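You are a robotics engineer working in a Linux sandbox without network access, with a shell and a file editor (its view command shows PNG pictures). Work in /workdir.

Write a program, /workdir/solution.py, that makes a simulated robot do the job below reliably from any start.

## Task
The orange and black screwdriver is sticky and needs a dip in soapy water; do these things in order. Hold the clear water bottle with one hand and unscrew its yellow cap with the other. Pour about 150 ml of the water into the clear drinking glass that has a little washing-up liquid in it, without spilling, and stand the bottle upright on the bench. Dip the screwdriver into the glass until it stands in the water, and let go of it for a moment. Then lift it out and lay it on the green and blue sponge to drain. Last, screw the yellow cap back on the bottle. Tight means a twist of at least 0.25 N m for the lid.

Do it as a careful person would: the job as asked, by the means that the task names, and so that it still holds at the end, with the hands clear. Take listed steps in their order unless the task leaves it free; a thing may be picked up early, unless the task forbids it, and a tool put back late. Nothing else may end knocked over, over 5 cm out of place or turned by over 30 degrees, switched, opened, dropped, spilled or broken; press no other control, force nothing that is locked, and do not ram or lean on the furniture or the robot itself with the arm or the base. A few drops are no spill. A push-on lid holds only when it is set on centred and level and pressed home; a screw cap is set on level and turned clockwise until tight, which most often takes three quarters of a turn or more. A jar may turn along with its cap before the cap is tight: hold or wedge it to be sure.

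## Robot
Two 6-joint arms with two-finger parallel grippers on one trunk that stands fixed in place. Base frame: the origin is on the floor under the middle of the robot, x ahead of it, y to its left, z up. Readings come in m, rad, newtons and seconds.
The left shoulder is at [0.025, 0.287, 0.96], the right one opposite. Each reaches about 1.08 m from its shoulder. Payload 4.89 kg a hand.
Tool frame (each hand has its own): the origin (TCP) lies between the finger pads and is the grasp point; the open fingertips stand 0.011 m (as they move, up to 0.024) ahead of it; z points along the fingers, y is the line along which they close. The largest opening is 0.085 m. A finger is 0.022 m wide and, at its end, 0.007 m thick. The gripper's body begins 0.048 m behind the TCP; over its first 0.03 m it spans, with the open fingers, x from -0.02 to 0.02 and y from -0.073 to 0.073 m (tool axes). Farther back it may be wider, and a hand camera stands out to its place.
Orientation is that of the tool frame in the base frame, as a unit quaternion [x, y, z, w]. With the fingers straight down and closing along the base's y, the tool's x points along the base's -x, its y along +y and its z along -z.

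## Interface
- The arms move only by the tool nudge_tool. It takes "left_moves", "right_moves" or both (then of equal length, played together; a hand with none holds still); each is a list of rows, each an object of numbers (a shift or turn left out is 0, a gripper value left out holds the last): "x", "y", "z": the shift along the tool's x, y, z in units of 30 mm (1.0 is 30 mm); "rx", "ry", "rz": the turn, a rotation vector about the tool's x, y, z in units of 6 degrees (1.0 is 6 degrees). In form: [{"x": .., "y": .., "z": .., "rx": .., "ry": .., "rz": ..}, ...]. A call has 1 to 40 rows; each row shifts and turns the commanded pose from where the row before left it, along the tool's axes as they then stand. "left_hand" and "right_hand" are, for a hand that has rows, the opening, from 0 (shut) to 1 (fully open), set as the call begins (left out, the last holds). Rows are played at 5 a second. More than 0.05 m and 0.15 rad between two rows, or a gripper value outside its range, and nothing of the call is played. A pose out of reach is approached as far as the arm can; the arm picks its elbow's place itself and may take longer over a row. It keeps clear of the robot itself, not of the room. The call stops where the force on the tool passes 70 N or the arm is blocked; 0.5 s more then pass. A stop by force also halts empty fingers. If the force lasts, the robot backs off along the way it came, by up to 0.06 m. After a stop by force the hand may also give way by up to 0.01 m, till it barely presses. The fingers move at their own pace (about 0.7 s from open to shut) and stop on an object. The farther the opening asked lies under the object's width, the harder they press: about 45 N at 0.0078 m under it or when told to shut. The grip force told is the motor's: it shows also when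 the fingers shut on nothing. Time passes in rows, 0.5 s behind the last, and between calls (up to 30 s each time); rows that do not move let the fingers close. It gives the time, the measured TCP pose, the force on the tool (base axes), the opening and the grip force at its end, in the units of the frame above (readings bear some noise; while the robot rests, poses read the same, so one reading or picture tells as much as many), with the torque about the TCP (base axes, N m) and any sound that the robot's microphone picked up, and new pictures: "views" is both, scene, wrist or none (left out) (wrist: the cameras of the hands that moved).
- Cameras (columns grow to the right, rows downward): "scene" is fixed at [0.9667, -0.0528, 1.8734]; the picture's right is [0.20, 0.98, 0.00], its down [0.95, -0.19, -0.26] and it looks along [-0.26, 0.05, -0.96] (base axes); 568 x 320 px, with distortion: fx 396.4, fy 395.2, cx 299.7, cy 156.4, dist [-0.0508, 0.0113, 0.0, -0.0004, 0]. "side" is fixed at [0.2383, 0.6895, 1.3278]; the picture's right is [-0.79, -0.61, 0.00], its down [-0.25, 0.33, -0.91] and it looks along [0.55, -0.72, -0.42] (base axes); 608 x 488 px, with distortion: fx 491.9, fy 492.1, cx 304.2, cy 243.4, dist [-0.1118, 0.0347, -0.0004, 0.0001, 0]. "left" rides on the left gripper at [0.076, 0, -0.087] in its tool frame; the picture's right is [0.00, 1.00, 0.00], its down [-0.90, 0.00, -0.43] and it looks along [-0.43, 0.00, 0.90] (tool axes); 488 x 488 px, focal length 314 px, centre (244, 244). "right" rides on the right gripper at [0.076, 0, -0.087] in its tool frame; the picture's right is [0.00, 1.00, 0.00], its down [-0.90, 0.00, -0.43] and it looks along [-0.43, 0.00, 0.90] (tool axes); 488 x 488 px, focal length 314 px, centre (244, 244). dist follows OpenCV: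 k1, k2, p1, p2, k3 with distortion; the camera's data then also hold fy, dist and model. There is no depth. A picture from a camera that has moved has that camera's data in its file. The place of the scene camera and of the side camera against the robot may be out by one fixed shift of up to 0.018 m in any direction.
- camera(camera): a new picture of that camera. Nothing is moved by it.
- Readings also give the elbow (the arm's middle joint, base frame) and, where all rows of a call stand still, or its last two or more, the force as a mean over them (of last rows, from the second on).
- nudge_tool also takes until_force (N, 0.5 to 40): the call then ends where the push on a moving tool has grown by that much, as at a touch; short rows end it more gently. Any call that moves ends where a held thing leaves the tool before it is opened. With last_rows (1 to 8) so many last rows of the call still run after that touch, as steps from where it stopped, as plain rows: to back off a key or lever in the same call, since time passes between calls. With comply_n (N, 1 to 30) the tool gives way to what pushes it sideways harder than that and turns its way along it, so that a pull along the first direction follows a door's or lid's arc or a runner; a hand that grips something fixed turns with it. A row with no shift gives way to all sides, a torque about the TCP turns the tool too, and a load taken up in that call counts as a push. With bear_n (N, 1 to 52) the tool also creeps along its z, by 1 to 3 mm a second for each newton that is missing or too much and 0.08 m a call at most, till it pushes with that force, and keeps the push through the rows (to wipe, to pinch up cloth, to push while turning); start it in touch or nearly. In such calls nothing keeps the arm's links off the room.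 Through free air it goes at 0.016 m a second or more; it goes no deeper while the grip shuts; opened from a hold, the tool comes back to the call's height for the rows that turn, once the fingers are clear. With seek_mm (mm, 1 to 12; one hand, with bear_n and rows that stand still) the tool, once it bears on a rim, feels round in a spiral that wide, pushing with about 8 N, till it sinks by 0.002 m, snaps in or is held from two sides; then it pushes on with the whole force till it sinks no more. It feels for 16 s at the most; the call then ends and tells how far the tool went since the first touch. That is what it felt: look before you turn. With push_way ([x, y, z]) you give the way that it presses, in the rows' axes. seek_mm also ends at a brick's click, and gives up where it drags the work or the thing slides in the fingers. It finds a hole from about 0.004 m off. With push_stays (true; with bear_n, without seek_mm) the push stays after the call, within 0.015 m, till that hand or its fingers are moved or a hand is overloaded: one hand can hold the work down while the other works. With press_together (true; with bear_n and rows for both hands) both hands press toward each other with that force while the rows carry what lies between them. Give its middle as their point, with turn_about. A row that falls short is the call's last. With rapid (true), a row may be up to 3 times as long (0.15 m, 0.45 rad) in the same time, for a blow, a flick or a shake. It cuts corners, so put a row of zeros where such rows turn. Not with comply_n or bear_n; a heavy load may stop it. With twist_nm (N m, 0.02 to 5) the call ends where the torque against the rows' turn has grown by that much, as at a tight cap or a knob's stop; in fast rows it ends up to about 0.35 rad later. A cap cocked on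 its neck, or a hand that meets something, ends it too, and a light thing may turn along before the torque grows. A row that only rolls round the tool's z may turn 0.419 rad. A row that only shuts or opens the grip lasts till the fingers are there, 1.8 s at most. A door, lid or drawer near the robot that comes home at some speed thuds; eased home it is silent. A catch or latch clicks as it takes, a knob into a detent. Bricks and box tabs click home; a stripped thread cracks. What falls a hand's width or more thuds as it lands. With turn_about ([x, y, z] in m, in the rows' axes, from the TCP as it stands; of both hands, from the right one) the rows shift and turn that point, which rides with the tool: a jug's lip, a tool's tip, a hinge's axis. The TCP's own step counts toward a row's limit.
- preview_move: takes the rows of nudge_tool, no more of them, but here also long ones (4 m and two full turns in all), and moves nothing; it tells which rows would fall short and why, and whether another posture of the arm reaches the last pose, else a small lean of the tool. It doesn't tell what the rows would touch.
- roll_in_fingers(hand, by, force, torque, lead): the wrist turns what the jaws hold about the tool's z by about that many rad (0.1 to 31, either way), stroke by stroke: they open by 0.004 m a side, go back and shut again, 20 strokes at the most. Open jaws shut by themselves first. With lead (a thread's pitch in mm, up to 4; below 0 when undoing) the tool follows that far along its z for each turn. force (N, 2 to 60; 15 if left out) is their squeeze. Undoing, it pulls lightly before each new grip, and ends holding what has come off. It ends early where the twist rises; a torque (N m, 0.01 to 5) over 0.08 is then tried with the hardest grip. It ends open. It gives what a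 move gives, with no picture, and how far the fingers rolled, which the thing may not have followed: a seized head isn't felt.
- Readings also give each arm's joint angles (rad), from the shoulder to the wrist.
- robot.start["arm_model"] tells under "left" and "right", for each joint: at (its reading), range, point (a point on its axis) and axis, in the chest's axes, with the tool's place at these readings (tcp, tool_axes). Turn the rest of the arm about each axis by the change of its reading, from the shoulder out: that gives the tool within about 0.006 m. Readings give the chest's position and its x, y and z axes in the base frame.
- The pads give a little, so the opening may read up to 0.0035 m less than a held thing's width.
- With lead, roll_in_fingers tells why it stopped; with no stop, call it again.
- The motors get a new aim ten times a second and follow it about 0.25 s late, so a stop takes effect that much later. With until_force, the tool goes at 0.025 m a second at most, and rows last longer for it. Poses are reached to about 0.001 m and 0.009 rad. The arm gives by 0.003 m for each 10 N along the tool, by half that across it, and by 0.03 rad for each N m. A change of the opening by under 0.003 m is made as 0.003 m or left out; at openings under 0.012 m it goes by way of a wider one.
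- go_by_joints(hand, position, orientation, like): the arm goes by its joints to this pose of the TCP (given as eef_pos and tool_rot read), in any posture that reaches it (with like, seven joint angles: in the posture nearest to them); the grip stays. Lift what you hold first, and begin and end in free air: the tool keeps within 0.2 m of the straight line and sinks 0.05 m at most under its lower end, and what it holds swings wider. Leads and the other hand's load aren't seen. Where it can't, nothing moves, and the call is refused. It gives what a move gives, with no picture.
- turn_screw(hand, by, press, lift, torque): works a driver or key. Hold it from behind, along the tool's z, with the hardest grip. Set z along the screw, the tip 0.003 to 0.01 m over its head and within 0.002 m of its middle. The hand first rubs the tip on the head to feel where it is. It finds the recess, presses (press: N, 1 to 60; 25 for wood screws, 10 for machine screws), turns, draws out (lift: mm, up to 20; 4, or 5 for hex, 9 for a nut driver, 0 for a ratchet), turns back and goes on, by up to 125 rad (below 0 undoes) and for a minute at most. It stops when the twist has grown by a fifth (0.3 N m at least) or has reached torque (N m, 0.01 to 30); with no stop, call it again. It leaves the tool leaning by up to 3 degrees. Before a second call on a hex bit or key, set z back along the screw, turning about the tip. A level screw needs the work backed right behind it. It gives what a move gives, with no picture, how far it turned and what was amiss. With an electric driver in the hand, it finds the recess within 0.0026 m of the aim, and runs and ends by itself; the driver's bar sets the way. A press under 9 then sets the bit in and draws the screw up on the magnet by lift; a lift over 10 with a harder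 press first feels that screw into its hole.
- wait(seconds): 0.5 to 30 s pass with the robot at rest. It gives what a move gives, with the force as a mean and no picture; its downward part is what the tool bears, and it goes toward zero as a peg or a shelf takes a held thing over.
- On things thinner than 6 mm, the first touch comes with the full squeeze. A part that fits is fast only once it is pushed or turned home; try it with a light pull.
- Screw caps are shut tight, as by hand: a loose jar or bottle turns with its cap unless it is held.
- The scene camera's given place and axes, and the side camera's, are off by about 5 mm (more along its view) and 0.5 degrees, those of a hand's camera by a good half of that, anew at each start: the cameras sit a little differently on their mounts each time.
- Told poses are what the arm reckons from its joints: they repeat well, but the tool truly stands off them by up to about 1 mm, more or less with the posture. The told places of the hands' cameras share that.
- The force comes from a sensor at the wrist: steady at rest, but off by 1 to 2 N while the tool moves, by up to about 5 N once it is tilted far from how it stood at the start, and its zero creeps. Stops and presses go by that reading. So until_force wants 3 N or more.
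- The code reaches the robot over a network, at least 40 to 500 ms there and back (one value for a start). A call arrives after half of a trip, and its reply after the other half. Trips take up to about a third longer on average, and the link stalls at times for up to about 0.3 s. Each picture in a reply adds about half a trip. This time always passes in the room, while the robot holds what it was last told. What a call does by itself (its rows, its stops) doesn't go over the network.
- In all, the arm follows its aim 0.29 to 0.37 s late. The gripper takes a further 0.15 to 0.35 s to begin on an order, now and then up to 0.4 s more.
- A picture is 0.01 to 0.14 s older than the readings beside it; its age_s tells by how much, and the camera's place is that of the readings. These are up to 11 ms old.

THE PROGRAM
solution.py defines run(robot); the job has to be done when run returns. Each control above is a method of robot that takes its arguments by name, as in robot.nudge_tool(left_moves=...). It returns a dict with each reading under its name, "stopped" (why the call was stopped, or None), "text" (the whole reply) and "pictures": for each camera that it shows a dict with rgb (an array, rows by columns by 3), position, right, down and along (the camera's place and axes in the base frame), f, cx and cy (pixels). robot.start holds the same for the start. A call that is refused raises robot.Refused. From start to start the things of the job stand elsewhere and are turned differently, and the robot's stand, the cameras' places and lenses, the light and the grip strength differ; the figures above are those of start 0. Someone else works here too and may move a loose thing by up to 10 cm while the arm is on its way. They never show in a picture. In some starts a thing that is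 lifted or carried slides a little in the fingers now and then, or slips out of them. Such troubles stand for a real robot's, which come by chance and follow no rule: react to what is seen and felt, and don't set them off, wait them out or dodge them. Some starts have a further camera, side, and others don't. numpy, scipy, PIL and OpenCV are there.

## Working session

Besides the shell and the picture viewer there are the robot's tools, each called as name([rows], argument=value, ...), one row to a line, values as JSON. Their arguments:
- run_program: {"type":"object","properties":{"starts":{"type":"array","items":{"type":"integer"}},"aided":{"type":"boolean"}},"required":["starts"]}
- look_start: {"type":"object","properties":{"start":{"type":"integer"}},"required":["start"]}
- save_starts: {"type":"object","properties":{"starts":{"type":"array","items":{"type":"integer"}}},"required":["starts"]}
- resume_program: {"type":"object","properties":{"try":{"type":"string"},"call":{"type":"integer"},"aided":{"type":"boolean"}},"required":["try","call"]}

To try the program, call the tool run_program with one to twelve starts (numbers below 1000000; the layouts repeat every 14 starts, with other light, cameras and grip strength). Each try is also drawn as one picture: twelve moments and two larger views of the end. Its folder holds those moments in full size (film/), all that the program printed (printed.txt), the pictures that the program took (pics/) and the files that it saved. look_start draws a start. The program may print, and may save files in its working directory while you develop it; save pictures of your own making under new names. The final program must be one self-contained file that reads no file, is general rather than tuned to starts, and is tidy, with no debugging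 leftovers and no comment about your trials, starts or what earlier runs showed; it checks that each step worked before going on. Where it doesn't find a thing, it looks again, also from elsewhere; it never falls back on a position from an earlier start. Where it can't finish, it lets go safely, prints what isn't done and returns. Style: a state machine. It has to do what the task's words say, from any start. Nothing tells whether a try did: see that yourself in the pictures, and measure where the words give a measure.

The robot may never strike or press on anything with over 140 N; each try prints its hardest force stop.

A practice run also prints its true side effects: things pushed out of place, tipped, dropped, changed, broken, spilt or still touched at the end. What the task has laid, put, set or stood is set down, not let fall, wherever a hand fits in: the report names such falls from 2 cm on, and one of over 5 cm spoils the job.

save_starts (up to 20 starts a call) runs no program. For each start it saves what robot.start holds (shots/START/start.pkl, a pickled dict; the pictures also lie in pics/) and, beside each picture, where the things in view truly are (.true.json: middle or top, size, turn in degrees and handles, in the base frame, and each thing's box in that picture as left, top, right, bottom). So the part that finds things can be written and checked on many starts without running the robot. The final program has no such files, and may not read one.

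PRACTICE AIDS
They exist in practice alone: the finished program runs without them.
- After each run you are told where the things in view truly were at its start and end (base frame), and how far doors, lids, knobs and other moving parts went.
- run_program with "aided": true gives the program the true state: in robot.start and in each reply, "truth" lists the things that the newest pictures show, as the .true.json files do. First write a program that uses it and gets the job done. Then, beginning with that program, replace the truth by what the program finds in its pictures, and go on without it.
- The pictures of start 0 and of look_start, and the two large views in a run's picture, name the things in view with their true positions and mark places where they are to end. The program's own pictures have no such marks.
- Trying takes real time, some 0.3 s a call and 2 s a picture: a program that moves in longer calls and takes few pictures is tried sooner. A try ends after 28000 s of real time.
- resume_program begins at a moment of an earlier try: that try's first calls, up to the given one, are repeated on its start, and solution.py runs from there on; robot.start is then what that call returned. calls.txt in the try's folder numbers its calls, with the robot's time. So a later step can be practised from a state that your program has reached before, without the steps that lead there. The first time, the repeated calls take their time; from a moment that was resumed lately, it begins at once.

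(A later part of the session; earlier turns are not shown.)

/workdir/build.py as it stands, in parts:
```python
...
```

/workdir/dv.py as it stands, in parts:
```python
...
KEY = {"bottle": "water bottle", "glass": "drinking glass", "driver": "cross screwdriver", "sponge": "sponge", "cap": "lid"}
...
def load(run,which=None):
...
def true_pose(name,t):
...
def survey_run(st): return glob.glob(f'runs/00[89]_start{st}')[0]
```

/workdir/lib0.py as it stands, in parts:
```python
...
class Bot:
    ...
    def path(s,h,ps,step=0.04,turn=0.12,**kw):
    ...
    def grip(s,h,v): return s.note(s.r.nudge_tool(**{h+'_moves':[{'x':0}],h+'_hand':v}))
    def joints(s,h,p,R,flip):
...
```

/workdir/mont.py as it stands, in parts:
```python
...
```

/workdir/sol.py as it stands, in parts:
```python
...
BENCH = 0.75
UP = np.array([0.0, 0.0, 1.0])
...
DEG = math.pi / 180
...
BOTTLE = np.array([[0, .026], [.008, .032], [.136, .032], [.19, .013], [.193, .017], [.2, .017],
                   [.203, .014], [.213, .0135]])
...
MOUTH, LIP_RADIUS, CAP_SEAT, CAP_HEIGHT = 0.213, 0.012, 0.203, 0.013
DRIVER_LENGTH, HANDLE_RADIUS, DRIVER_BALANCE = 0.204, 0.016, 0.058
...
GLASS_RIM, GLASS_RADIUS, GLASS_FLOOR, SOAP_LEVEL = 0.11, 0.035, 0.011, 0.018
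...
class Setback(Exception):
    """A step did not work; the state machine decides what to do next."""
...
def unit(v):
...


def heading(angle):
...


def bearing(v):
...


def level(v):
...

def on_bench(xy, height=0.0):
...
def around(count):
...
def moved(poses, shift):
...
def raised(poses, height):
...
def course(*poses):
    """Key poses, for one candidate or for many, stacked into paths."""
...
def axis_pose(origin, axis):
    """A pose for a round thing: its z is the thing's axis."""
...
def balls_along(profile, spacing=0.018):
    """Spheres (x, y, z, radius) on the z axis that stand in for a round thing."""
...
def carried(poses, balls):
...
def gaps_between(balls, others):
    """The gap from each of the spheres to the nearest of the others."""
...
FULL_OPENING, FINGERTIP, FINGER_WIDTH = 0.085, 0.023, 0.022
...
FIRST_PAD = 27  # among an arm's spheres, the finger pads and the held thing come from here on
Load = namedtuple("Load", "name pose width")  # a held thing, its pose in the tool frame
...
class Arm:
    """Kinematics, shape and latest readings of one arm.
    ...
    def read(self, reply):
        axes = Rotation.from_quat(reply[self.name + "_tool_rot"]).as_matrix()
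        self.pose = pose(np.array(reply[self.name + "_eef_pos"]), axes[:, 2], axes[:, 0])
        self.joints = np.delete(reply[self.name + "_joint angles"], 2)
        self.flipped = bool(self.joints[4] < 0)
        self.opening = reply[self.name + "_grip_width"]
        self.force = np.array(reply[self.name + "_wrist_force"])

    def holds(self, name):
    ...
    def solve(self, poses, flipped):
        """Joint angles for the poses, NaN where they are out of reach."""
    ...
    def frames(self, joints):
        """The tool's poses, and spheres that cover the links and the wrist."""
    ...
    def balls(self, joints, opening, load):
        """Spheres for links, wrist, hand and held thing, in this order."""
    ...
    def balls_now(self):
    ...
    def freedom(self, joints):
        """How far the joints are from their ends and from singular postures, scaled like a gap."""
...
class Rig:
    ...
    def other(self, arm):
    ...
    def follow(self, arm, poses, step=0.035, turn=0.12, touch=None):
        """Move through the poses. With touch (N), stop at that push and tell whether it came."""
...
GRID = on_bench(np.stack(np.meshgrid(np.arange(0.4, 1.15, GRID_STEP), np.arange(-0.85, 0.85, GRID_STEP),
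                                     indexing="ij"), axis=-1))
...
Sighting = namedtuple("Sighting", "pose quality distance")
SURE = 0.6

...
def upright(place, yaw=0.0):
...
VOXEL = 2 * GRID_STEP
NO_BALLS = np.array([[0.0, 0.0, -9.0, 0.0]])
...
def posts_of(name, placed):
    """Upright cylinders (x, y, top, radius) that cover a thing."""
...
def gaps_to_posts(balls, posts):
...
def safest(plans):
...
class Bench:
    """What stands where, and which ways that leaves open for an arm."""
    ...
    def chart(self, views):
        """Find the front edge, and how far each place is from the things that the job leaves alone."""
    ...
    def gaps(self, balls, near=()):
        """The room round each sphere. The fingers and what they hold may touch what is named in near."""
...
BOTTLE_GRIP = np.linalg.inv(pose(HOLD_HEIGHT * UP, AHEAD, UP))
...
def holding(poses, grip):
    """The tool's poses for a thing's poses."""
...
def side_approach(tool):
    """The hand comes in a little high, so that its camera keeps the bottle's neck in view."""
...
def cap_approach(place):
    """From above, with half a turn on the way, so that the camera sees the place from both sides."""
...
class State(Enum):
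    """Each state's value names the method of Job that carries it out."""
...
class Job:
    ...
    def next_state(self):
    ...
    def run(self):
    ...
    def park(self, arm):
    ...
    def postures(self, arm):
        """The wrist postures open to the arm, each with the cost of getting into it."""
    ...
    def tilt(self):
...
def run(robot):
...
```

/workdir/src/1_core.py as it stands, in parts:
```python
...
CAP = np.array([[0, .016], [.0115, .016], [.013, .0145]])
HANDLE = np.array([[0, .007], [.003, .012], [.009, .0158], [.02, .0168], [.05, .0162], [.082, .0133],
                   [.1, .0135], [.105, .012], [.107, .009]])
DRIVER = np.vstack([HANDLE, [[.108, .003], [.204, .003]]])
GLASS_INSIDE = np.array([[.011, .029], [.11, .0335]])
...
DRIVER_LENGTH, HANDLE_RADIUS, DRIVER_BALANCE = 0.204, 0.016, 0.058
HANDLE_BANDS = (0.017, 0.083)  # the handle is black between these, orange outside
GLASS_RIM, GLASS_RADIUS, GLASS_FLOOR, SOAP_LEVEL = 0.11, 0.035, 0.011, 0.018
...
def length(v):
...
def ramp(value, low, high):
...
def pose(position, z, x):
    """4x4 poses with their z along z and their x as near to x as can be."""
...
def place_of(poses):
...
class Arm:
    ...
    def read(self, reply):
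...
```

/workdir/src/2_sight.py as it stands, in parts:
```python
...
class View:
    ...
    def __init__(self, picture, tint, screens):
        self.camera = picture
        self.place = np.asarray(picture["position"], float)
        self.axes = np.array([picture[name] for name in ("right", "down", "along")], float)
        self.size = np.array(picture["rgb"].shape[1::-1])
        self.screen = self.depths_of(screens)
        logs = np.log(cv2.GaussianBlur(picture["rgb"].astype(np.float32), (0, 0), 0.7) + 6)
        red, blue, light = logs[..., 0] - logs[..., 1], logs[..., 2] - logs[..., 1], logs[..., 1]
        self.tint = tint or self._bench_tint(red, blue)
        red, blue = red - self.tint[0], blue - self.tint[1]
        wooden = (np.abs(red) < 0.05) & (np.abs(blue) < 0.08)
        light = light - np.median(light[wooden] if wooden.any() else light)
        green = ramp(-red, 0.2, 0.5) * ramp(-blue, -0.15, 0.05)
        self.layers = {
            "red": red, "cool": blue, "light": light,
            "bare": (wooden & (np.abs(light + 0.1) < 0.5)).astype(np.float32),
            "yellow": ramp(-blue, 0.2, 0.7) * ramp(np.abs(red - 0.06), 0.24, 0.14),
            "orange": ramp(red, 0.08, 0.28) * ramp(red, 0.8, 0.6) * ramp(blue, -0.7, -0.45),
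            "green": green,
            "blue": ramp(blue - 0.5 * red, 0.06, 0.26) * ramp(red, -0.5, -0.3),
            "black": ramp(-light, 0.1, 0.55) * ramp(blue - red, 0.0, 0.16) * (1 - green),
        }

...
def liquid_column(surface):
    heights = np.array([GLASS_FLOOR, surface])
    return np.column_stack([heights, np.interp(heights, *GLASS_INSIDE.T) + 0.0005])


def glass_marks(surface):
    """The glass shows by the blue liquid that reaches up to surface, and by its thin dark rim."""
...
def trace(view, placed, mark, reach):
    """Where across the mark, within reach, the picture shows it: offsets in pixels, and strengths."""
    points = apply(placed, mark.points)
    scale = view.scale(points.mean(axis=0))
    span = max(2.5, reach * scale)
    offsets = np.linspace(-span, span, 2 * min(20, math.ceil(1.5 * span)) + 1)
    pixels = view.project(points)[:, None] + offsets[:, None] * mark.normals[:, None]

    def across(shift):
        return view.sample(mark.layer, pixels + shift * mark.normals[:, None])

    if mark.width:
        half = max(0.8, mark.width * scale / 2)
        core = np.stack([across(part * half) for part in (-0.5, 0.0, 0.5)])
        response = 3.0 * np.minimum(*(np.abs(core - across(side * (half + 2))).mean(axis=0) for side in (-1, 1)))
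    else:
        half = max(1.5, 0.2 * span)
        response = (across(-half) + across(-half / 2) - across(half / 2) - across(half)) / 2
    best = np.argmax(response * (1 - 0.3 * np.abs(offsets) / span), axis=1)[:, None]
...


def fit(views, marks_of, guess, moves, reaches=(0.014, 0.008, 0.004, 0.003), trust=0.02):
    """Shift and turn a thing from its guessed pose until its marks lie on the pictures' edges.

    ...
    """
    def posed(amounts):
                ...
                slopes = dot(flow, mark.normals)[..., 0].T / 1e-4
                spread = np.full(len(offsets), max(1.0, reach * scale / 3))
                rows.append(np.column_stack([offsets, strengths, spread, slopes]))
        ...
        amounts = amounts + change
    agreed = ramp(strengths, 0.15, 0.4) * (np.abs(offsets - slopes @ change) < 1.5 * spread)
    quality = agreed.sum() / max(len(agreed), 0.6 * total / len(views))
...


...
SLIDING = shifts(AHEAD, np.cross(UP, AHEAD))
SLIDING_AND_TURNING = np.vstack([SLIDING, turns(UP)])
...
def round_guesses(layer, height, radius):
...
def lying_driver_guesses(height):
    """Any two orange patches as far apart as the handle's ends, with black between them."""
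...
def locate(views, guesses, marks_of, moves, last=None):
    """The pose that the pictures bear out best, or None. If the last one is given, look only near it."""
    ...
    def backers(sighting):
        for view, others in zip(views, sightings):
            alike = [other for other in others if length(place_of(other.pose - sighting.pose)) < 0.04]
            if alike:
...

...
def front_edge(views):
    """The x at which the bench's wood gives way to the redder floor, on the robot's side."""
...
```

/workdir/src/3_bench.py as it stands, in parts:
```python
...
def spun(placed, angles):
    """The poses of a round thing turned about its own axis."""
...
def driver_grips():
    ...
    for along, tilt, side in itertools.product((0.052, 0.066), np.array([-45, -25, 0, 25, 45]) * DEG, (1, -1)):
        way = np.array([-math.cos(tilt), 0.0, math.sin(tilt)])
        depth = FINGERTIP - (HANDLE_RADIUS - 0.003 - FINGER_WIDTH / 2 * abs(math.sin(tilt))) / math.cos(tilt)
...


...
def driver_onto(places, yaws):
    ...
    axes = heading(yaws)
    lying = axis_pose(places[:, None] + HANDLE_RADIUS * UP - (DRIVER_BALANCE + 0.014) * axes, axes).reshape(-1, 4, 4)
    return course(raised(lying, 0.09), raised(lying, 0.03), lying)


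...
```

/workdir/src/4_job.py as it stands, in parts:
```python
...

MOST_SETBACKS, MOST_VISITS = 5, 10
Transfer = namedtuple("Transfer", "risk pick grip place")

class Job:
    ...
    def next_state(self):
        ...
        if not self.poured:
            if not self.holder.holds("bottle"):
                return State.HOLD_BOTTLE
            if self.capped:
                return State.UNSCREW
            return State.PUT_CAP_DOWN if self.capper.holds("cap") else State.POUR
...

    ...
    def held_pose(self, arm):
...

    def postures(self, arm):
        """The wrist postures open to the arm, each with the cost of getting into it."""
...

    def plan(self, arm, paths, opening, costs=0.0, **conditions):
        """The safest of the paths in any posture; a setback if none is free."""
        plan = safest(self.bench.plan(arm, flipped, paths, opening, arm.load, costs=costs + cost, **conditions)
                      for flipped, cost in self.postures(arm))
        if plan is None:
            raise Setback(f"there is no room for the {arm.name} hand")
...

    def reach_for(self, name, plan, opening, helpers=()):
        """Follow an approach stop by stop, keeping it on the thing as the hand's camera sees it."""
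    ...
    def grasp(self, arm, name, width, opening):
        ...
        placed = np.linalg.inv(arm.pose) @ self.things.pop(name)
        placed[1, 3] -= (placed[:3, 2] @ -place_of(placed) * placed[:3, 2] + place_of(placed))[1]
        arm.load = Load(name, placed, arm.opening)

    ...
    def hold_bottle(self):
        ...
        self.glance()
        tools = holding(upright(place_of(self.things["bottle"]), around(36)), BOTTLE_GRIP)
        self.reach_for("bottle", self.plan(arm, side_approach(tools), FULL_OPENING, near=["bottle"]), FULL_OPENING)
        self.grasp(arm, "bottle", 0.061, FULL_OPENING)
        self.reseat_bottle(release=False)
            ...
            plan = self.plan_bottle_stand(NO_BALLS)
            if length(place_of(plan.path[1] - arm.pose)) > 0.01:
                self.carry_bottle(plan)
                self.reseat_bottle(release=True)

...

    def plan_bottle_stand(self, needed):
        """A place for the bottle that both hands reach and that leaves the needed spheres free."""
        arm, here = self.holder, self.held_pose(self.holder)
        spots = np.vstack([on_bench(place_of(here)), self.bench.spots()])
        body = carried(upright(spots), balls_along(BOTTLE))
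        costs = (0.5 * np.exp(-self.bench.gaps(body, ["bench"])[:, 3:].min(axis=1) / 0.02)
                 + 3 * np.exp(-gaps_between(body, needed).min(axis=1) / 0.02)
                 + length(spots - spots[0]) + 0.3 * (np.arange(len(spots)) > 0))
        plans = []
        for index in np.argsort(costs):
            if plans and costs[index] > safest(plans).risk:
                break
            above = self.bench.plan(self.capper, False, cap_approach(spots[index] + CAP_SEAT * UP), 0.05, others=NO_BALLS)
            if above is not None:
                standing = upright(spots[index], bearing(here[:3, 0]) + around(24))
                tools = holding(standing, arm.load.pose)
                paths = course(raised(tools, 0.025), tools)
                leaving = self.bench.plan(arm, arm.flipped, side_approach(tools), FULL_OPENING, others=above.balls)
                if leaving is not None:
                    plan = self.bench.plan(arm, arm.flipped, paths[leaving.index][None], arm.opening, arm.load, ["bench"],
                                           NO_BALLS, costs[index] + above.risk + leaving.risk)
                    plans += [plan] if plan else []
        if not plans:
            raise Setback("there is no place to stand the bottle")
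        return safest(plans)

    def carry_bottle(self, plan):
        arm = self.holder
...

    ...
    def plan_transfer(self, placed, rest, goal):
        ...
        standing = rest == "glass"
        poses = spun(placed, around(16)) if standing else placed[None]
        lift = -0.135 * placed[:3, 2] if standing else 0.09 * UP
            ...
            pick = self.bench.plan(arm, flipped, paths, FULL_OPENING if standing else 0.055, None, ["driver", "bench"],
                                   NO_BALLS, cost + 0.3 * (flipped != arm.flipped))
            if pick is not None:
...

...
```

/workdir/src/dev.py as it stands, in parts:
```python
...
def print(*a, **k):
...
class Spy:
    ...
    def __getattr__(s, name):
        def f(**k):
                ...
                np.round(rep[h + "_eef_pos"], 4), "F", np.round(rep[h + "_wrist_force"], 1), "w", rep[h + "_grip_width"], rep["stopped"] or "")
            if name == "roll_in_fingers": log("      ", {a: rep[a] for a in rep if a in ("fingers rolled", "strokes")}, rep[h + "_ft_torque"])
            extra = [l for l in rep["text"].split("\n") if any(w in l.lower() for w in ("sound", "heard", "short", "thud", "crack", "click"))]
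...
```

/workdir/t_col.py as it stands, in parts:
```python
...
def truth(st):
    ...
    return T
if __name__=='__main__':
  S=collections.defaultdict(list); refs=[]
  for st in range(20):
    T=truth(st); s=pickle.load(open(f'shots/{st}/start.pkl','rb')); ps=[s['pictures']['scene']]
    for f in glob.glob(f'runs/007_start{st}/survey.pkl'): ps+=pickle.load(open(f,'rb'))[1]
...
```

```bash
cd /workdir && python3 - <<'E'
p='/workdir/src/2_sight.py'; s=open(p).read()
s=s.replace("span = max(2.5, reach * scale)","span = 2.0 + reach * scale")
s=s.replace("""        half = max(1.5, 0.2 * span)""","""        half = max(2.0, 0.25 * span)""")
s=s.replace("reaches=(0.014, 0.008, 0.004, 0.003)","reaches=(0.014, 0.008, 0.004, 0.004)")
s=s.replace("spread = np.full(len(offsets), max(1.0, reach * scale / 3))","spread = np.full(len(offsets), 0.7 + reach * scale / 4)")
s=s.replace("agreed = ramp(strengths, 0.15, 0.4) * (np.abs(offsets - slopes @ change) < 1.5 * spread)","agreed = ramp(strengths, 0.12, 0.35) * ramp(np.abs(offsets - slopes @ change) / spread, 2.2, 1.4)")
s=s.replace("ramp(blue - 0.5 * red, 0.06, 0.26)","ramp(blue - 0.5 * red, 0.04, 0.2)")
s=s.replace("np.interp(heights, *GLASS_INSIDE.T) + 0.0005","np.interp(heights, *GLASS_INSIDE.T)")
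s=s.replace("sighting.pose)) < 0.04]","sighting.pose)) < 0.05]")
open(p,'w').write(s)
p='/workdir/src/1_core.py'; s=open(p).read()
s=s.replace("HANDLE_BANDS = (0.017, 0.083)","HANDLE_BANDS = (0.02, 0.0815)")
s=s.replace("[.1, .0135], [.105, .012], [.107, .009]])","[.1, .0135], [.104, .012], [.106, .009]])").replace("HANDLE = np.array([[0, .007], [.003, .012], [.009, .0158], [.02, .0168], [.05, .0162]","HANDLE = np.array([[.001, .007], [.004, .012], [.009, .0158], [.02, .0165], [.05, .0157]")
open(p,'w').write(s)
E
python3 build.py && cat > t_survey.py <<'E'
from dv import *
import collections
Q=collections.defaultdict(list)
for st in range(14):
    vs=[v for v,m in load(survey_run(st))[:5]]; T=truth(st); t0=time.time()
    line=f'{st:2d} edge {front_edge(vs[:4])-T["repair bench top"]["top"][0]+0.375:+.3f}'
    for name,g,m,mv in (('bottle',round_guesses('yellow',0.203,0.016),capped_marks,SLIDING),('glass',round_guesses('blue',0.015,0.03),glass_marks(SOAP_LEVEL),SLIDING),('sponge',sponge_guesses,sponge_marks,SLIDING_AND_TURNING),('driver',lying_driver_guesses(HANDLE_RADIUS),driver_marks,SLIDING_AND_TURNING)):
        TP=true_pose(name,T[KEY[name]]); c=lambda P:place_of(P-TP)[:2]
        P=locate(vs,g,m,mv); S=[[fit([v],m,x,mv) for x in g(v,None)] for v in vs]
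        ok=lambda z: length(c(z.pose))<0.04 and (name!='driver' or z.pose[:3,2]@TP[:3,2]>0.9)
        good=[max([z.quality for z in s if ok(z)]+[0]) for s in S]; bad=[max([z.quality for z in s if not ok(z)]+[0]) for s in S]
        line+=f' | {name[:3]} '+('None' if P is None else str((c(P)*1000).round().astype(int)))+f' w{max(good[:4])*100:.0f}/{max(bad[:4])*100:.0f} s{good[4]*100:.0f}/{bad[4]*100:.0f}'
    print(line,f'{time.time()-t0:.1f}s')
E
python3 t_survey.py
```

```text
 0 edge +0.001 | bot [3 3] w87/59 s100/60 | gla [1 2] w92/59 s86/54 | spo [6 0] w100/56 s100/48 | dri [-2  3] w95/63 s72/50 1.8s
 1 edge -0.001 | bot [ 1 -2] w91/69 s100/51 | gla [ 2 -2] w93/53 s81/57 | spo [ 2 -3] w100/53 s100/54 | dri [ 3 -3] w99/66 s83/72 1.6s
 2 edge -0.001 | bot [0 2] w99/50 s100/48 | gla [0 0] w95/55 s95/50 | spo [ 2 -3] w100/58 s100/55 | dri [-2  1] w85/64 s79/61 1.5s
 3 edge -0.001 | bot [3 1] w100/66 s100/65 | gla [4 2] w91/50 s81/58 | spo [ 1 -1] w100/54 s100/52 | dri [ 1 -3] w91/63 s0/0 1.5s
 4 edge -0.001 | bot [ 2 -2] w91/61 s100/48 | gla [ 4 -2] w92/56 s84/53 | spo [4 1] w100/53 s100/50 | dri [3 1] w96/67 s93/74 1.6s
 5 edge -0.007 | bot [-2 -1] w100/53 s100/46 | gla [-5  2] w91/56 s88/62 | spo [-3  1] w100/54 s100/45 | dri [-2 -4] w83/64 s60/55 1.5s
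 6 edge -0.001 | bot [0 1] w85/51 s91/66 | gla [1 0] w96/47 s84/54 | spo [1 2] w100/53 s100/44 | dri [ 4 -1] w85/56 s75/56 1.5s
 7 edge -0.005 | bot [-3 -2] w99/51 s90/68 | gla [-2  2] w100/61 s78/47 | spo [-4 -1] w100/56 s100/47 | dri [-5 -3] w84/68 s82/59 1.5s
 8 edge -0.001 | bot [ 1 -4] w100/77 s100/58 | gla [ 2 -3] w86/45 s75/47 | spo [6 5] w100/56 s100/50 | dri [ 5 -7] w96/79 s85/74 1.6s
 9 edge -0.001 | bot [4 4] w98/57 s100/47 | gla [3 2] w93/59 s58/70 | spo [-1  6] w100/54 s100/50 | dri [-1  0] w91/61 s81/60 1.6s
10 edge -0.005 | bot [-1  3] w100/53 s99/56 | gla [-2 -1] w95/61 s79/65 | spo [-3  2] w100/56 s100/52 | dri [-5 -1] w90/59 s72/58 1.5s
11 edge -0.003 | bot [2 0] w91/60 s89/50 | gla [ 0 -2] w96/57 s62/61 | spo [-1  1] w100/60 s100/37 | dri [2 0] w86/69 s82/78 1.5s
12 edge -0.007 | bot [-3  1] w99/62 s72/80 | gla [-4 -1] w91/58 s82/64 | spo [-6  0] w100/55 s100/50 | dri [-7  0] w94/63 s77/64 1.5s
13 edge -0.001 | bot [ 1 -4] w100/60 s100/46 | gla [ 1 -3] w85/62 s90/51 | spo [6 2] w100/56 s100/72 | dri [-1 -7] w91/63 s69/48 1.5s
```

```bash
cd /workdir && sed -i 's/^SURE = 0.6/SURE = 0.68/' src/2_sight.py && python3 build.py && cat > t_fake.py <<'E'
"""kinematic dry run: t_fake.py [-v] [-p seed] layouts..."""
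import sol,io,contextlib,traceback
from dv import *
class Refused(Exception): pass
class Fake:
    Refused=Refused
    def __init__(s,st):
        s.start=pickle.load(open(f'shots/{st}/start.pkl','rb')); s.arms={h:Arm(h,s.start) for h in('left','right')}; s.t=0; s.width=0; s.mingap=(9,''); s.job=None
    def reply(s,stopped=None):
        r={'stopped':stopped}
        for h,a in s.arms.items():
            r.update({h+'_eef_pos':place_of(a.pose),h+'_tool_rot':Rotation.from_matrix(a.pose[:3,:3]).as_quat(),h+'_joint angles':np.insert(a.joints,2,0),h+'_grip_width':a.opening,h+'_wrist_force':[0,0,0],h+'_ft_torque':[0,0,0]})
        return r
    def nudge_tool(s,**k):
        for h,a in s.arms.items():
            if h+'_hand' in k: a.opening=k[h+'_hand']*0.085 or s.width
            rows=k.get(h+'_moves',[]); assert len(rows)<=40
            for r in rows:
                d=np.array([r.get(n,0) for n in 'xyz'])*0.03; w=np.array([r.get('r'+n,0) for n in 'xyz'])*6*DEG
                assert length(d)<=0.05 and length(w)<=0.15,(d,w)
                D=np.eye(4); D[:3,:3]=Rotation.from_rotvec(w).as_matrix(); D[:3,3]=d
                q=a.solve(a.pose@D,a.flipped)
                if not np.isfinite(q).all() or np.abs(q-a.joints).max()>1 or (q<a.limits[:,0]).any() or (q>a.limits[:,1]).any(): return s.reply()
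                a.pose=a.pose@D; a.joints=q; s.t+=0.2
        s.t+=0.8
        return s.reply()
    def wait(s,seconds): s.t+=seconds; return s.reply()
    def go_by_joints(s,hand,position,orientation,like):
        a=s.arms[hand]; a.joints=np.delete(like,2); a.flipped=a.joints[4]<0; a.pose=a.frames(a.joints)[0]; s.t+=6; return s.reply()
    def roll_in_fingers(s,hand,by,**k):
        s.arms[hand].opening=0.0316; return s.reply('it has come off')
class V: pass
class J(Job):
    def survey(s):
        for a in s.rig.arms: s.park(a)
        S=pickle.load(open(sorted(glob.glob(survey_run(s.st)+'/state*.pkl'))[-1],'rb')); T=truth(s.st)
        s.things.update(S['things']); s.bench.chart([v for v,m in load(survey_run(s.st))[-5:-1]])
        for n in s.things: s.things[n]=true_pose(n,T[KEY[n]])
        s.things['driver']=moved(s.things['driver'],(BENCH+HANDLE_RADIUS-s.things['driver'][2,3])*UP)
        if s.seed:
            rng=np.random.default_rng(s.seed*100+s.st); n=list(s.things)[(s.seed+s.st)%4]; P=s.things.pop(n)
            for _ in range(200):
                Q=moved(P,heading(rng.uniform(0,7))*rng.uniform(0.05,0.1)); po=posts_of(n,Q); b=po.copy(); b[:,2]=BENCH+0.005; b=b[:6] if n=='driver' else b
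                if s.bench.gaps(np.vstack([b]*1)+[0,0,0.0,0],['bench']).min()>-9 and min(gaps_to_posts(b,posts_of(m,R)).min() for m,R in s.things.items())>0.025 and b[:,0].min()>s.bench.edge+0.03 and np.abs(b[:,1]+0.02).max()<0.6:
                    cells=(b[:,:3]-GRID[0,0])/VOXEL
                    if (ndimage.map_coordinates(s.bench.room,cells.T,order=1,mode='nearest')-b[:,3]).min()>0.01: P=Q; break
            s.things[n]=P; s.note=f'{n}->{place_of(P)[:2].round(2)}'
    def glance(s): pass
    def spot(s,n,views):
        if n=='driver' and s.driver_rest=='glass':
            a=s.things[n][:3,2]; l=-unit(level(a)); ax=-math.cos(24*DEG)*UP-math.sin(24*DEG)*l
            if a[2]<-0.95: s.things[n]=axis_pose(place_of(s.things['glass'])+GLASS_FLOOR*UP-0.024*l-DRIVER_LENGTH*ax,ax)
        return s.things[n]
    def inspect(s,*a,**k): return True
    def grasp(s,arm,name,width,opening): s.rig.robot.width=width; return super().grasp(arm,name,width,opening)
    def set_down(s,arm,goal,way=-UP,force=4): s.rig.follow(arm,goal)
def one(st,seed,verbose):
    f=Fake(st); j=J(f); j.st=st; j.seed=seed; j.note=''
    j.eyes.view=lambda c:V(); j.eyes.correct=lambda *a:None
    sol.water_level=lambda b,a,g,k:(j.surface if j.tilt()<1.4 else j.surface+0.0105)
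    risks=[]; op=Bench.plan
    og=j.go
    def go(arm,goal,flipped=None,near=()):
        og(arm,goal,flipped,near)
        if verbose: print(f'   go {arm.name} {"F" if arm.flipped else "P"}',place_of(goal),'z',goal[:3,2].round(2),'x',goal[:3,0].round(2))
    j.go=go
    opl=j.plan
    def plan(*a,**k):
        p=opl(*a,**k); risks.append(f'{j.next_state().name[:4]}{p.risk:.1f}'); return p
    j.plan=plan
    opt=j.plan_transfer
    def pt(placed,rest,goal):
        t=opt(placed,rest,goal)
        if j.next_state() is State.TAKE_DRIVER: risks.append(f'[{goal[:2]} '+(f'{t.pick.arm.name[0]}{"F" if t.pick.flipped else "P"} b{math.degrees(math.asin(t.grip[2,2])):.0f}{"+" if t.grip[0,2]>0 else "-"} {t.pick.risk:.1f}+{t.place.risk:.1f}]' if t else 'None]'))
        return t
    j.plan_transfer=pt
    out=io.StringIO(); t0=time.time()
    with contextlib.redirect_stdout(sys.stdout if verbose else out):
        try: j.run()
        except Exception: print('setback',traceback.format_exc()[-900:])
    L=out.getvalue().split('\n')
    print(st,j.note,'OK' if j.clear else 'FAIL',f't{f.t:.0f} cpu{time.time()-t0:.0f}',' '.join(risks),*[f'\n    {L[i-1]} {l}' for i,l in enumerate(L) if 'setback' in l or 'Error' in l or 'File' in l][:6])
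if __name__=='__main__':
    a=sys.argv[1:]; v='-v' in a; a=[x for x in a if x!='-v']; seed=0
    if a and a[0]=='-p': seed=int(a[1]); a=a[2:]
    for st in map(int,a or range(14)): one(st,seed,v)
E
timeout 500 python3 t_fake.py -v 9
```

```text
SURVEY
   go left P [0.52 0.44 1.17] z [-0. -0. -1.] x [-1.  0.  0.]
   go right P [ 0.52 -0.44  1.17] z [-0. -0. -1.] x [-1.  0.  0.]
HOLD_BOTTLE
   go left F [0.679 0.161 0.885] z [ 0.77 -0.64  0.  ] x [0. 0. 1.]
   go left F [0.719 0.04  0.87 ] z [ 0.77 -0.64 -0.  ] x [ 0. -0.  1.]
UNSCREW
   go right P [0.719 0.04  1.038] z [-0. -0. -1.] x [-1.  0.  0.]
PUT_CAP_DOWN
   go right P [ 0.759 -0.52   0.845] z [ 0.  0. -1.] x [ 0.71 -0.71  0.  ]
POUR
   go right P [ 0.52 -0.44  1.17] z [-0. -0. -1.] x [-1.  0.  0.]
   go left F [ 0.664 -0.239  0.865] z [ 0.26 -0.97 -0.  ] x [ 0. -0.  1.]
   go right P [ 0.813 -0.291  0.899] z [-0.17  0.65 -0.74] x [ 0.19 -0.71 -0.68]
  154 ml are in the glass
STAND_BOTTLE
   go right P [ 0.52 -0.44  1.17] z [-0. -0. -1.] x [-1.  0.  0.]
   go left F [0.799 0.    0.87 ] z [ 0.97 -0.26 -0.  ] x [0. 0. 1.]
   go left F [0.62 0.44 1.17] z [ 0.89  0.   -0.45] x [0.45 0.   0.89]
TAKE_DRIVER
   go right P [ 0.631 -0.331  0.886] z [ 0.  0. -1.] x [-0.99  0.16  0.  ]
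DIP
   go right P [ 0.811 -0.252  1.04 ] z [ 0.86 -0.46 -0.22] x [ 0.13 -0.22  0.97]
   go left P [0.85  0.019 1.004] z [-0.2  -0.73 -0.65] x [ 0.17  0.63 -0.76]
TAKE_DRIVER
   go left P [0.52 0.44 1.17] z [-0. -0. -1.] x [-1.  0.  0.]
   go right P [ 0.52 -0.44  1.17] z [-0. -0. -1.] x [-1.  0.  0.]
   go left P [ 0.726 -0.165  0.946] z [ 0.69 -0.61 -0.39] x [-0.2   0.35 -0.91]
DRAIN
  setback: there is no place to lay the screwdriver
DRAIN
  setback: there is no place to lay the screwdriver
DRAIN
  setback: there is no place to lay the screwdriver
DRAIN
  setback: there is no place to lay the screwdriver
DRAIN
  setback: there is no place to lay the screwdriver
   go left P [0.52 0.44 1.17] z [-0. -0. -1.] x [-1.  0.  0.]
Not done: laying the screwdriver on the sponge; screwing the cap on; clearing the hands.
9  FAIL t228 cpu3 HOLD0.6 HOLD0.1 PUT_0.2 POUR1.5 POUR0.1 [gl rP b-0- 0.2+0.2] DIP0.7 [sp lP b-0+ 0.3+0.2]
```

```bash
cd /workdir && python3 - <<'E'
p='/workdir/src/3_bench.py'; s=open(p).read()
s=s.replace("way = np.array([-math.cos(tilt), 0.0, math.sin(tilt)])","way = np.array([math.cos(tilt), 0.0, math.sin(tilt)])")
s=s.replace("lying = axis_pose(places[:, None] + HANDLE_RADIUS * UP - (DRIVER_BALANCE + 0.014) * axes, axes).reshape(-1, 4, 4)","lying = pose(places[:, None] + HANDLE_RADIUS * UP - (DRIVER_BALANCE + 0.014) * axes, axes, -UP).reshape(-1, 4, 4)")
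open(p,'w').write(s)
p='/workdir/src/4_job.py'; s=open(p).read()
s=s.replace('''        placed[1, 3] -= (placed[:3, 2] @ -place_of(placed) * placed[:3, 2] + place_of(placed))[1]
        arm.load = Load(name, placed, arm.opening)''','''        centred = [1.0, 0.0, 1.0]
        arm.load = Load(name, axis_pose(place_of(placed) * centred, placed[:3, 2] * centred), arm.opening)''')
s=s.replace("poses = spun(placed, around(16)) if standing else placed[None]","poses = spun(placed, around(16)) if standing else pose(place_of(placed), placed[:3, 2], -UP)[None]")
open(p,'w').write(s)
E
python3 build.py; timeout 550 python3 t_fake.py
```

```text
0  OK t315 cpu4 HOLD0.6 HOLD0.1 PUT_0.3 POUR1.4 POUR0.5 [gl rP b25- 0.4+0.1] DIP0.9 [sp None] [be rP b0+ 0.4+0.0] [sp lP b0+ 0.3+0.4] HOLD0.7 TAKE0.0 HOLD0.1
1  FAIL t245 cpu4 HOLD0.8 HOLD0.1 PUT_0.3 POUR1.4 POUR0.9 [gl rP b0+ 0.3+0.1] DIP0.1 [sp rP b25- 0.4+0.3] HOLD0.3 
    TAKE_CAP   setback: there is no room for the right hand 
    TAKE_CAP   setback: there is no room for the right hand 
    TAKE_CAP   setback: there is no room for the right hand 
    TAKE_CAP   setback: there is no room for the right hand 
    TAKE_CAP   setback: there is no room for the right hand
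2  OK t263 cpu3 HOLD0.7 HOLD0.1 PUT_0.2 POUR1.4 POUR0.2 [gl rP b0- 0.2+0.2] DIP0.4 [sp rP b25- 0.4+0.3] HOLD0.3 TAKE0.1 HOLD0.2
3  FAIL t244 cpu3 HOLD0.6 HOLD0.1 PUT_0.2 POUR1.4 POUR1.3 [gl rP b0+ 0.3+0.1] DIP0.4 [sp lP b0+ 0.7+0.3] HOLD0.6 
    TAKE_CAP   setback: there is no room for the right hand 
    TAKE_CAP   setback: there is no room for the right hand 
    TAKE_CAP   setback: there is no room for the right hand 
    TAKE_CAP   setback: there is no room for the right hand 
    TAKE_CAP   setback: there is no room for the right hand
4  FAIL t263 cpu3 HOLD0.6 HOLD0.1 PUT_0.3 POUR1.4 POUR0.2 [gl rP b0+ 0.3+0.1] DIP0.3 [sp lP b0+ 0.7+0.3] HOLD0.6 TAKE0.0 SCRE0.1 
    SCREW_ON   setback: there is no room for the right hand 
    SCREW_ON   setback: there is no room for the right hand 
    SCREW_ON   setback: there is no room for the right hand 
    SCREW_ON   setback: there is no room for the right hand 
    SCREW_ON   setback: there is no room for the right hand
5  FAIL t257 cpu3 HOLD0.6 HOLD0.1 PUT_0.3 POUR1.4 POUR0.6 [gl rP b0+ 0.3+0.1] DIP0.9 [sp rP b45+ 0.7+0.4] HOLD0.8 
    TAKE_CAP   setback: there is no room for the right hand 
    TAKE_CAP   setback: there is no room for the right hand 
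    TAKE_CAP   setback: there is no room for the right hand 
    TAKE_CAP   setback: there is no room for the right hand 
    TAKE_CAP   setback: there is no room for the right hand
6  OK t256 cpu4 HOLD0.3 HOLD0.1 PUT_0.2 POUR1.9 POUR0.1 [gl rP b0+ 0.2+0.1] DIP0.1 [sp lP b0+ 0.3+0.3] HOLD0.6 TAKE0.1 HOLD0.4
7  FAIL t257 cpu4 HOLD0.6 HOLD0.1 PUT_0.2 POUR1.4 POUR1.6 [gl rP b0+ 0.3+0.1] DIP0.4 [sp lP b0+ 0.7+0.3] HOLD0.6 
    TAKE_CAP   setback: there is no room for the right hand 
    TAKE_CAP   setback: there is no room for the right hand 
    TAKE_CAP   setback: there is no room for the right hand 
    TAKE_CAP   setback: there is no room for the right hand 
    TAKE_CAP   setback: there is no room for the right hand
8  OK t278 cpu3 HOLD0.6 HOLD0.2 PUT_0.1 POUR1.4 POUR0.4 [gl rP b-25- 1.2+1.8] DIP0.3 [sp lF b45- 0.7+1.9] HOLD0.3 TAKE0.1 HOLD0.1
9  OK t293 cpu3 HOLD0.6 HOLD0.1 PUT_0.2 POUR1.5 POUR0.1 [gl rP b0- 0.2+0.2] DIP0.7 [sp lP b0+ 0.3+0.2] HOLD0.6 TAKE0.0 HOLD0.1
10  OK t268 cpu3 HOLD0.3 HOLD0.1 PUT_0.3 POUR3.0 POUR0.1 [gl rP b0+ 0.3+0.1] DIP0.1 [sp rP b0+ 0.3+0.2] HOLD0.3 TAKE0.0 HOLD0.4
11  FAIL t67 cpu2 HOLD0.5 HOLD0.2 PUT_0.3 
    POUR   setback: there is no room for the left hand 
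    POUR   setback: there is no room for the left hand 
    POUR   setback: there is no room for the left hand 
    POUR   setback: there is no room for the left hand 
    POUR   setback: there is no room for the left hand
12  OK t287 cpu4 HOLD0.6 HOLD0.1 PUT_0.1 POUR1.4 POUR0.9 [gl rP b0+ 0.3+0.1] DIP0.2 [sp lP b0+ 0.7+0.3] HOLD0.6 TAKE0.1 HOLD0.1
13  FAIL t64 cpu2 HOLD0.4 HOLD0.1 PUT_0.2 
    POUR   setback: there is no room for the left hand 
    POUR   setback: there is no room for the left hand 
    POUR   setback: there is no room for the left hand 
    POUR   setback: there is no room for the left hand 
    POUR   setback: there is no room for the left hand
```

```bash
cd /workdir && cat >> dv.py <<'E'
def why(bench,arm,flipped,paths,opening,load=None,near=(),others=None,n=4):
    q=arm.solve(paths,flipped); fr=arm.freedom(q).min(1); jm=np.abs(np.diff(q,axis=1)).max(axis=(1,2),initial=0); u=np.flatnonzero((fr>0)&(jm<1.8))
    print(f'  why {arm.name} flipped={flipped}: {len(paths)} paths, {np.isfinite(fr).sum()} reachable, {len(u)} usable')
    if not len(u): return
    B=arm.balls(q[u],opening,load); others=bench.rig.other(arm).balls_now() if others is None else others
    G={'other':gaps_between(B,others)-0.015}; th=bench.things; room=bench.room
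    bench.things={}; G['clutter/bench']=bench.gaps(B,near); bench.things=th
    for k,P in th.items():
        g=gaps_to_posts(B,posts_of(k,P))
        if k in near: g[...,FIRST_PAD:]=1
        G[k]=g
    A=np.stack(list(G.values()),1); w=A.reshape(len(u),-1).min(1)
    for i in np.argsort(-w)[:n]:
        o,k,b=np.unravel_index(A[i].argmin(),A[i].shape); print(f'    cand {u[i]} gap {w[i]:.3f} {list(G)[o]} key {k} ball {b} at {B[i,k,b]} free {fr[u[i]]:.3f} z {paths[u[i],-1,:3,2].round(2)}')
E
python3 - <<'E'
p='/workdir/t_fake.py'; s=open(p).read()
s=s.replace("        p=opl(*a,**k); risks","""        try: p=opl(*a,**k)
        except Setback:
            if verbose and not getattr(j,'told',0):
                j.told=1; print('  why',{n:place_of(P)[:2] for n,P in j.things.items()})
                for fl,_ in j.postures(a[0]): why(j.bench,a[0],fl,a[1],a[2],a[0].load,k.get('near',()),k.get('others'))
            raise
        risks""")
open(p,'w').write(s)
E
python3 t_fake.py -v 1 4 11 13 | grep -E "why|cand|FAIL"
```

```text
  why {'glass': array([0.722, 0.049]), 'sponge': array([0.614, 0.402]), 'cap': array([ 0.839, -0.12 ]), 'driver': array([0.597, 0.332])}
  why right flipped=False: 12 paths, 12 reachable, 12 usable
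    cand 1 gap -0.031 other key 2 ball 17 at [ 0.839 -0.12   0.869  0.04 ] free 0.030 z [ 0.  0. -1.]
    cand 2 gap -0.031 other key 2 ball 17 at [ 0.839 -0.12   0.869  0.04 ] free 0.064 z [ 0.  0. -1.]
    cand 11 gap -0.031 other key 1 ball 25 at [ 0.817 -0.159  0.849  0.016] free 0.064 z [ 0.  0. -1.]
    cand 5 gap -0.031 other key 1 ball 26 at [ 0.817 -0.159  0.849  0.016] free 0.064 z [ 0.  0. -1.]
  why right flipped=True: 12 paths, 0 reachable, 0 usable
1  FAIL t245 cpu4 HOLD0.8 HOLD0.1 PUT_0.3 POUR1.4 POUR0.9 [gl rP b0+ 0.3+0.1] DIP0.1 [sp rP b25- 0.4+0.3] HOLD0.3
  why {'glass': array([ 0.801, -0.139]), 'sponge': array([0.755, 0.381]), 'driver': array([0.747, 0.453]), 'bottle': array([0.639, 0.16 ])}
  why right flipped=False: 8 paths, 8 reachable, 4 usable
    cand 2 gap -0.013 other key 3 ball 21 at [0.585 0.16  1.056 0.018] free 0.043 z [-0. -0. -1.]
    cand 4 gap -0.015 other key 3 ball 25 at [0.639 0.115 1.017 0.016] free 0.043 z [-0. -0. -1.]
    cand 1 gap -0.028 other key 3 ball 18 at [0.579 0.1   1.078 0.027] free 0.007 z [-0. -0. -1.]
    cand 3 gap -0.030 other key 3 ball 25 at [0.607 0.128 1.017 0.016] free 0.043 z [-0. -0. -1.]
4  FAIL t263 cpu4 HOLD0.6 HOLD0.1 PUT_0.3 POUR1.4 POUR0.2 [gl rP b0+ 0.3+0.1] DIP0.3 [sp lP b0+ 0.7+0.3] HOLD0.6 TAKE0.0 SCRE0.1
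  why {'glass': array([ 0.851, -0.066]), 'sponge': array([0.701, 0.351]), 'driver': array([ 0.934, -0.269]), 'cap': array([ 0.847, -0.52 ])}
  why left flipped=False: 48 paths, 14 reachable, 0 usable
11  FAIL t67 cpu2 HOLD0.5 HOLD0.2 PUT_0.3
  why {'glass': array([ 0.691, -0.252]), 'sponge': array([0.636, 0.387]), 'driver': array([ 0.75 , -0.529]), 'cap': array([0.799, 0.   ])}
  why left flipped=False: 48 paths, 15 reachable, 0 usable
13  FAIL t64 cpu2 HOLD0.4 HOLD0.1 PUT_0.2
```

```bash
cd /workdir && python3 - <<'E'
p='/workdir/src/4_job.py'; s=open(p).read()
s=s.replace('''            if not self.holder.holds("bottle"):
                return State.HOLD_BOTTLE
            return State.SCREW_ON if self.capped or self.capper.holds("cap") else State.TAKE_CAP
''','''            if self.capped or self.capper.holds("cap"):
                return State.SCREW_ON if self.holder.holds("bottle") else State.HOLD_BOTTLE
            return State.STAND_BOTTLE if self.holder.holds("bottle") else State.TAKE_CAP
''')
s=s.replace('''    def plan(self, arm, paths, opening, costs=0.0, **conditions):
        """The safest of the paths in any posture; a setback if none is free."""
        plan = safest(self.bench.plan(arm, flipped, paths, opening, arm.load, costs=costs + cost, **conditions)
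                      for flipped, cost in self.postures(arm))
''','''    def plan(self, arm, paths, opening, costs=0.0, postures=(False, True), **conditions):
        """The safest of the paths; a setback if none is free. A hand that holds something keeps its posture."""
        plan = safest(self.bench.plan(arm, flipped, paths, opening, arm.load,
                                      costs=costs + POSTURE_COST * (flipped != arm.flipped), **conditions)
                      for flipped in (postures if arm.load is None else [arm.flipped]))
''')
a=s.index("    def postures("); b=s.index("    def plan(self")
s=s[:a]+s[b:]
s=s.replace("MOST_SETBACKS, MOST_VISITS = 5, 10\n","MOST_SETBACKS, MOST_VISITS, POSTURE_COST = 5, 10, 0.3\n").replace("cost + 0.3 * (flipped != arm.flipped))","cost + POSTURE_COST * (flipped != arm.flipped))")
s=s.replace('''        tools = holding(upright(place_of(self.things["bottle"]), around(36)), BOTTLE_GRIP)
        self.reach_for("bottle", self.plan(arm, side_approach(tools), FULL_OPENING, near=["bottle"]), FULL_OPENING)
''','''        place = place_of(self.things["bottle"])
        overhead = np.array([[*place + height * UP, 0.11] for height in (0.37, 0.48)])
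        plan = self.plan(arm, side_approach(holding(upright(place, around(36)), BOTTLE_GRIP)), FULL_OPENING, postures=[True],
                         near=["bottle"], others=np.vstack([overhead, self.capper.balls_now()]))
        self.reach_for("bottle", plan, FULL_OPENING)
''')
s=s.replace("            if length(place_of(plan.path[1] - arm.pose)) > 0.01:\n","            if not np.allclose(plan.path[1], arm.pose, atol=0.02):\n")
a=s.index("    def plan_bottle_stand"); b=s.index("    def carry_bottle")
s=s[:a]+'''    def plan_bottle_stand(self, needed):
        """A place for the held bottle that both hands reach and that leaves the needed spheres free."""
        arm, here = self.holder, self.held_pose(self.holder)
        spots = np.vstack([on_bench(place_of(here)), self.bench.spots()])
        body = carried(upright(spots), balls_along(BOTTLE))
        costs = (0.5 * np.exp(-self.bench.gaps(body, ["bench"])[:, 3:].min(axis=1) / 0.02)
                 + 3 * np.exp(-gaps_between(body, needed).min(axis=1) / 0.02) + length(spots - spots[0]))
        best = None
        for index in np.argsort(costs):
            if best is not None and costs[index] > best.risk:
                break
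            above = self.bench.plan(self.capper, False, cap_approach(spots[index] + CAP_SEAT * UP), 0.06, others=NO_BALLS)
            if above is not None:
                tools = holding(upright(spots[index], bearing(here[:3, 0]) + around(24)), arm.load.pose)
                paths = np.concatenate([course(raised(tools, 0.025), tools), side_approach(tools)[:, 1::-1]], axis=1)
                carrying = 0.5 * (np.arange(24) + index > 0)
                plan = self.bench.plan(arm, arm.flipped, paths, FULL_OPENING, arm.load, ["bench"], above.balls[above.balls[:, 2] > BENCH + 0.28],
                                       costs[index] + above.risk + carrying)
                best = safest([best, plan])
        if best is None:
            raise Setback("there is no place to stand the bottle")
        return best

'''+s[b:]
open(p,'w').write(s)
p='/workdir/t_fake.py'; s=open(p).read()
s=s.replace("for fl,_ in j.postures(a[0])","for fl in (False,True)")
open(p,'w').write(s)
E
python3 build.py; timeout 550 python3 t_fake.py
```

```text
0  OK t322 cpu4 HOLD0.6 HOLD0.1 PUT_0.3 POUR1.4 POUR0.5 [gl rP b25- 0.4+0.1] DIP0.9 [sp None] [be rP b0+ 0.4+0.0] [sp lP b0+ 0.3+0.4] TAKE0.0 HOLD0.7 HOLD0.1
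1  FAIL t221 cpu3 HOLD0.8 HOLD0.1 PUT_0.3 POUR1.4 POUR0.4 [gl rP b0+ 0.3+0.1] DIP0.1 [sp rP b25- 0.4+0.3] 
    TAKE_CAP   setback: there is no room for the right hand 
    TAKE_CAP   setback: there is no room for the right hand 
    TAKE_CAP   setback: there is no room for the right hand 
    TAKE_CAP   setback: there is no room for the right hand 
    TAKE_CAP   setback: there is no room for the right hand
2  OK t261 cpu4 HOLD0.7 HOLD0.4 PUT_0.2 POUR1.4 POUR0.2 [gl rP b0- 0.2+0.2] DIP0.4 [sp rP b25- 0.4+0.3] TAKE0.1 HOLD0.3 HOLD0.2
3  OK t283 cpu4 HOLD0.6 HOLD0.1 PUT_0.2 POUR1.4 POUR1.3 [gl rP b0+ 0.3+0.1] DIP0.4 [sp lP b0+ 0.7+0.3] TAKE1.2 HOLD0.6 HOLD0.1
4  OK t275 cpu3 HOLD0.6 HOLD0.1 PUT_0.3 POUR1.4 POUR0.2 [gl rP b0+ 0.3+0.1] DIP0.3 [sp lP b0+ 0.7+0.3] TAKE0.0 HOLD0.6 HOLD0.1
5  OK t294 cpu4 HOLD0.6 HOLD0.1 PUT_0.3 POUR1.4 POUR0.6 [gl rP b0+ 0.3+0.1] DIP0.9 [sp rP b45+ 0.7+0.4] TAKE1.6 HOLD0.8 HOLD0.1
6  OK t286 cpu4 HOLD0.6 HOLD0.1 PUT_0.2 POUR1.4 POUR0.9 [gl rP b0+ 0.2+0.1] DIP0.5 [sp lP b0+ 0.6+0.4] TAKE1.4 HOLD0.6 HOLD0.1
7  OK t293 cpu4 HOLD0.6 HOLD0.1 PUT_0.2 POUR1.4 POUR1.6 [gl rP b0+ 0.3+0.1] DIP0.4 [sp lP b0+ 0.7+0.3] TAKE1.2 HOLD0.6 HOLD0.1
8  OK t281 cpu3 HOLD0.6 HOLD0.2 PUT_0.1 POUR1.4 POUR0.4 [gl rP b-25- 1.2+1.8] DIP0.3 [sp lF b45- 0.7+1.9] TAKE0.0 HOLD0.3 HOLD0.0
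9  OK t292 cpu4 HOLD0.6 HOLD0.1 PUT_0.2 POUR1.5 POUR0.1 [gl rP b0- 0.2+0.2] DIP0.7 [sp lP b0+ 0.3+0.2] TAKE0.0 HOLD0.6 HOLD0.6
10  OK t289 cpu4 HOLD0.6 HOLD0.1 PUT_0.3 POUR1.4 POUR0.1 [gl rP b0+ 0.3+0.1] DIP0.3 [sp rP b0+ 0.3+0.2] TAKE0.0 HOLD1.3 HOLD0.1
11  FAIL t91 cpu3 HOLD0.6 HOLD0.2 PUT_0.3 POUR1.4 POUR1.4 POUR1.4 POUR1.4 POUR1.4 
    POUR   setback: there is no room for the right hand 
    POUR   setback: there is no room for the right hand 
    POUR   setback: there is no room for the right hand 
    POUR   setback: there is no room for the right hand 
    POUR   setback: there is no room for the right hand
12  OK t291 cpu4 HOLD0.6 HOLD0.1 PUT_0.1 POUR1.4 POUR0.7 [gl rP b0+ 0.3+0.1] DIP0.2 [sp lP b0+ 0.7+0.3] TAKE0.1 HOLD0.6 HOLD0.1
13  OK t273 cpu4 HOLD0.6 HOLD0.1 PUT_0.2 POUR1.4 POUR0.1 [gl rP b0- 0.3+0.1] DIP0.4 [sp rP b25- 0.4+0.3] TAKE0.1 HOLD0.3 HOLD0.1
```

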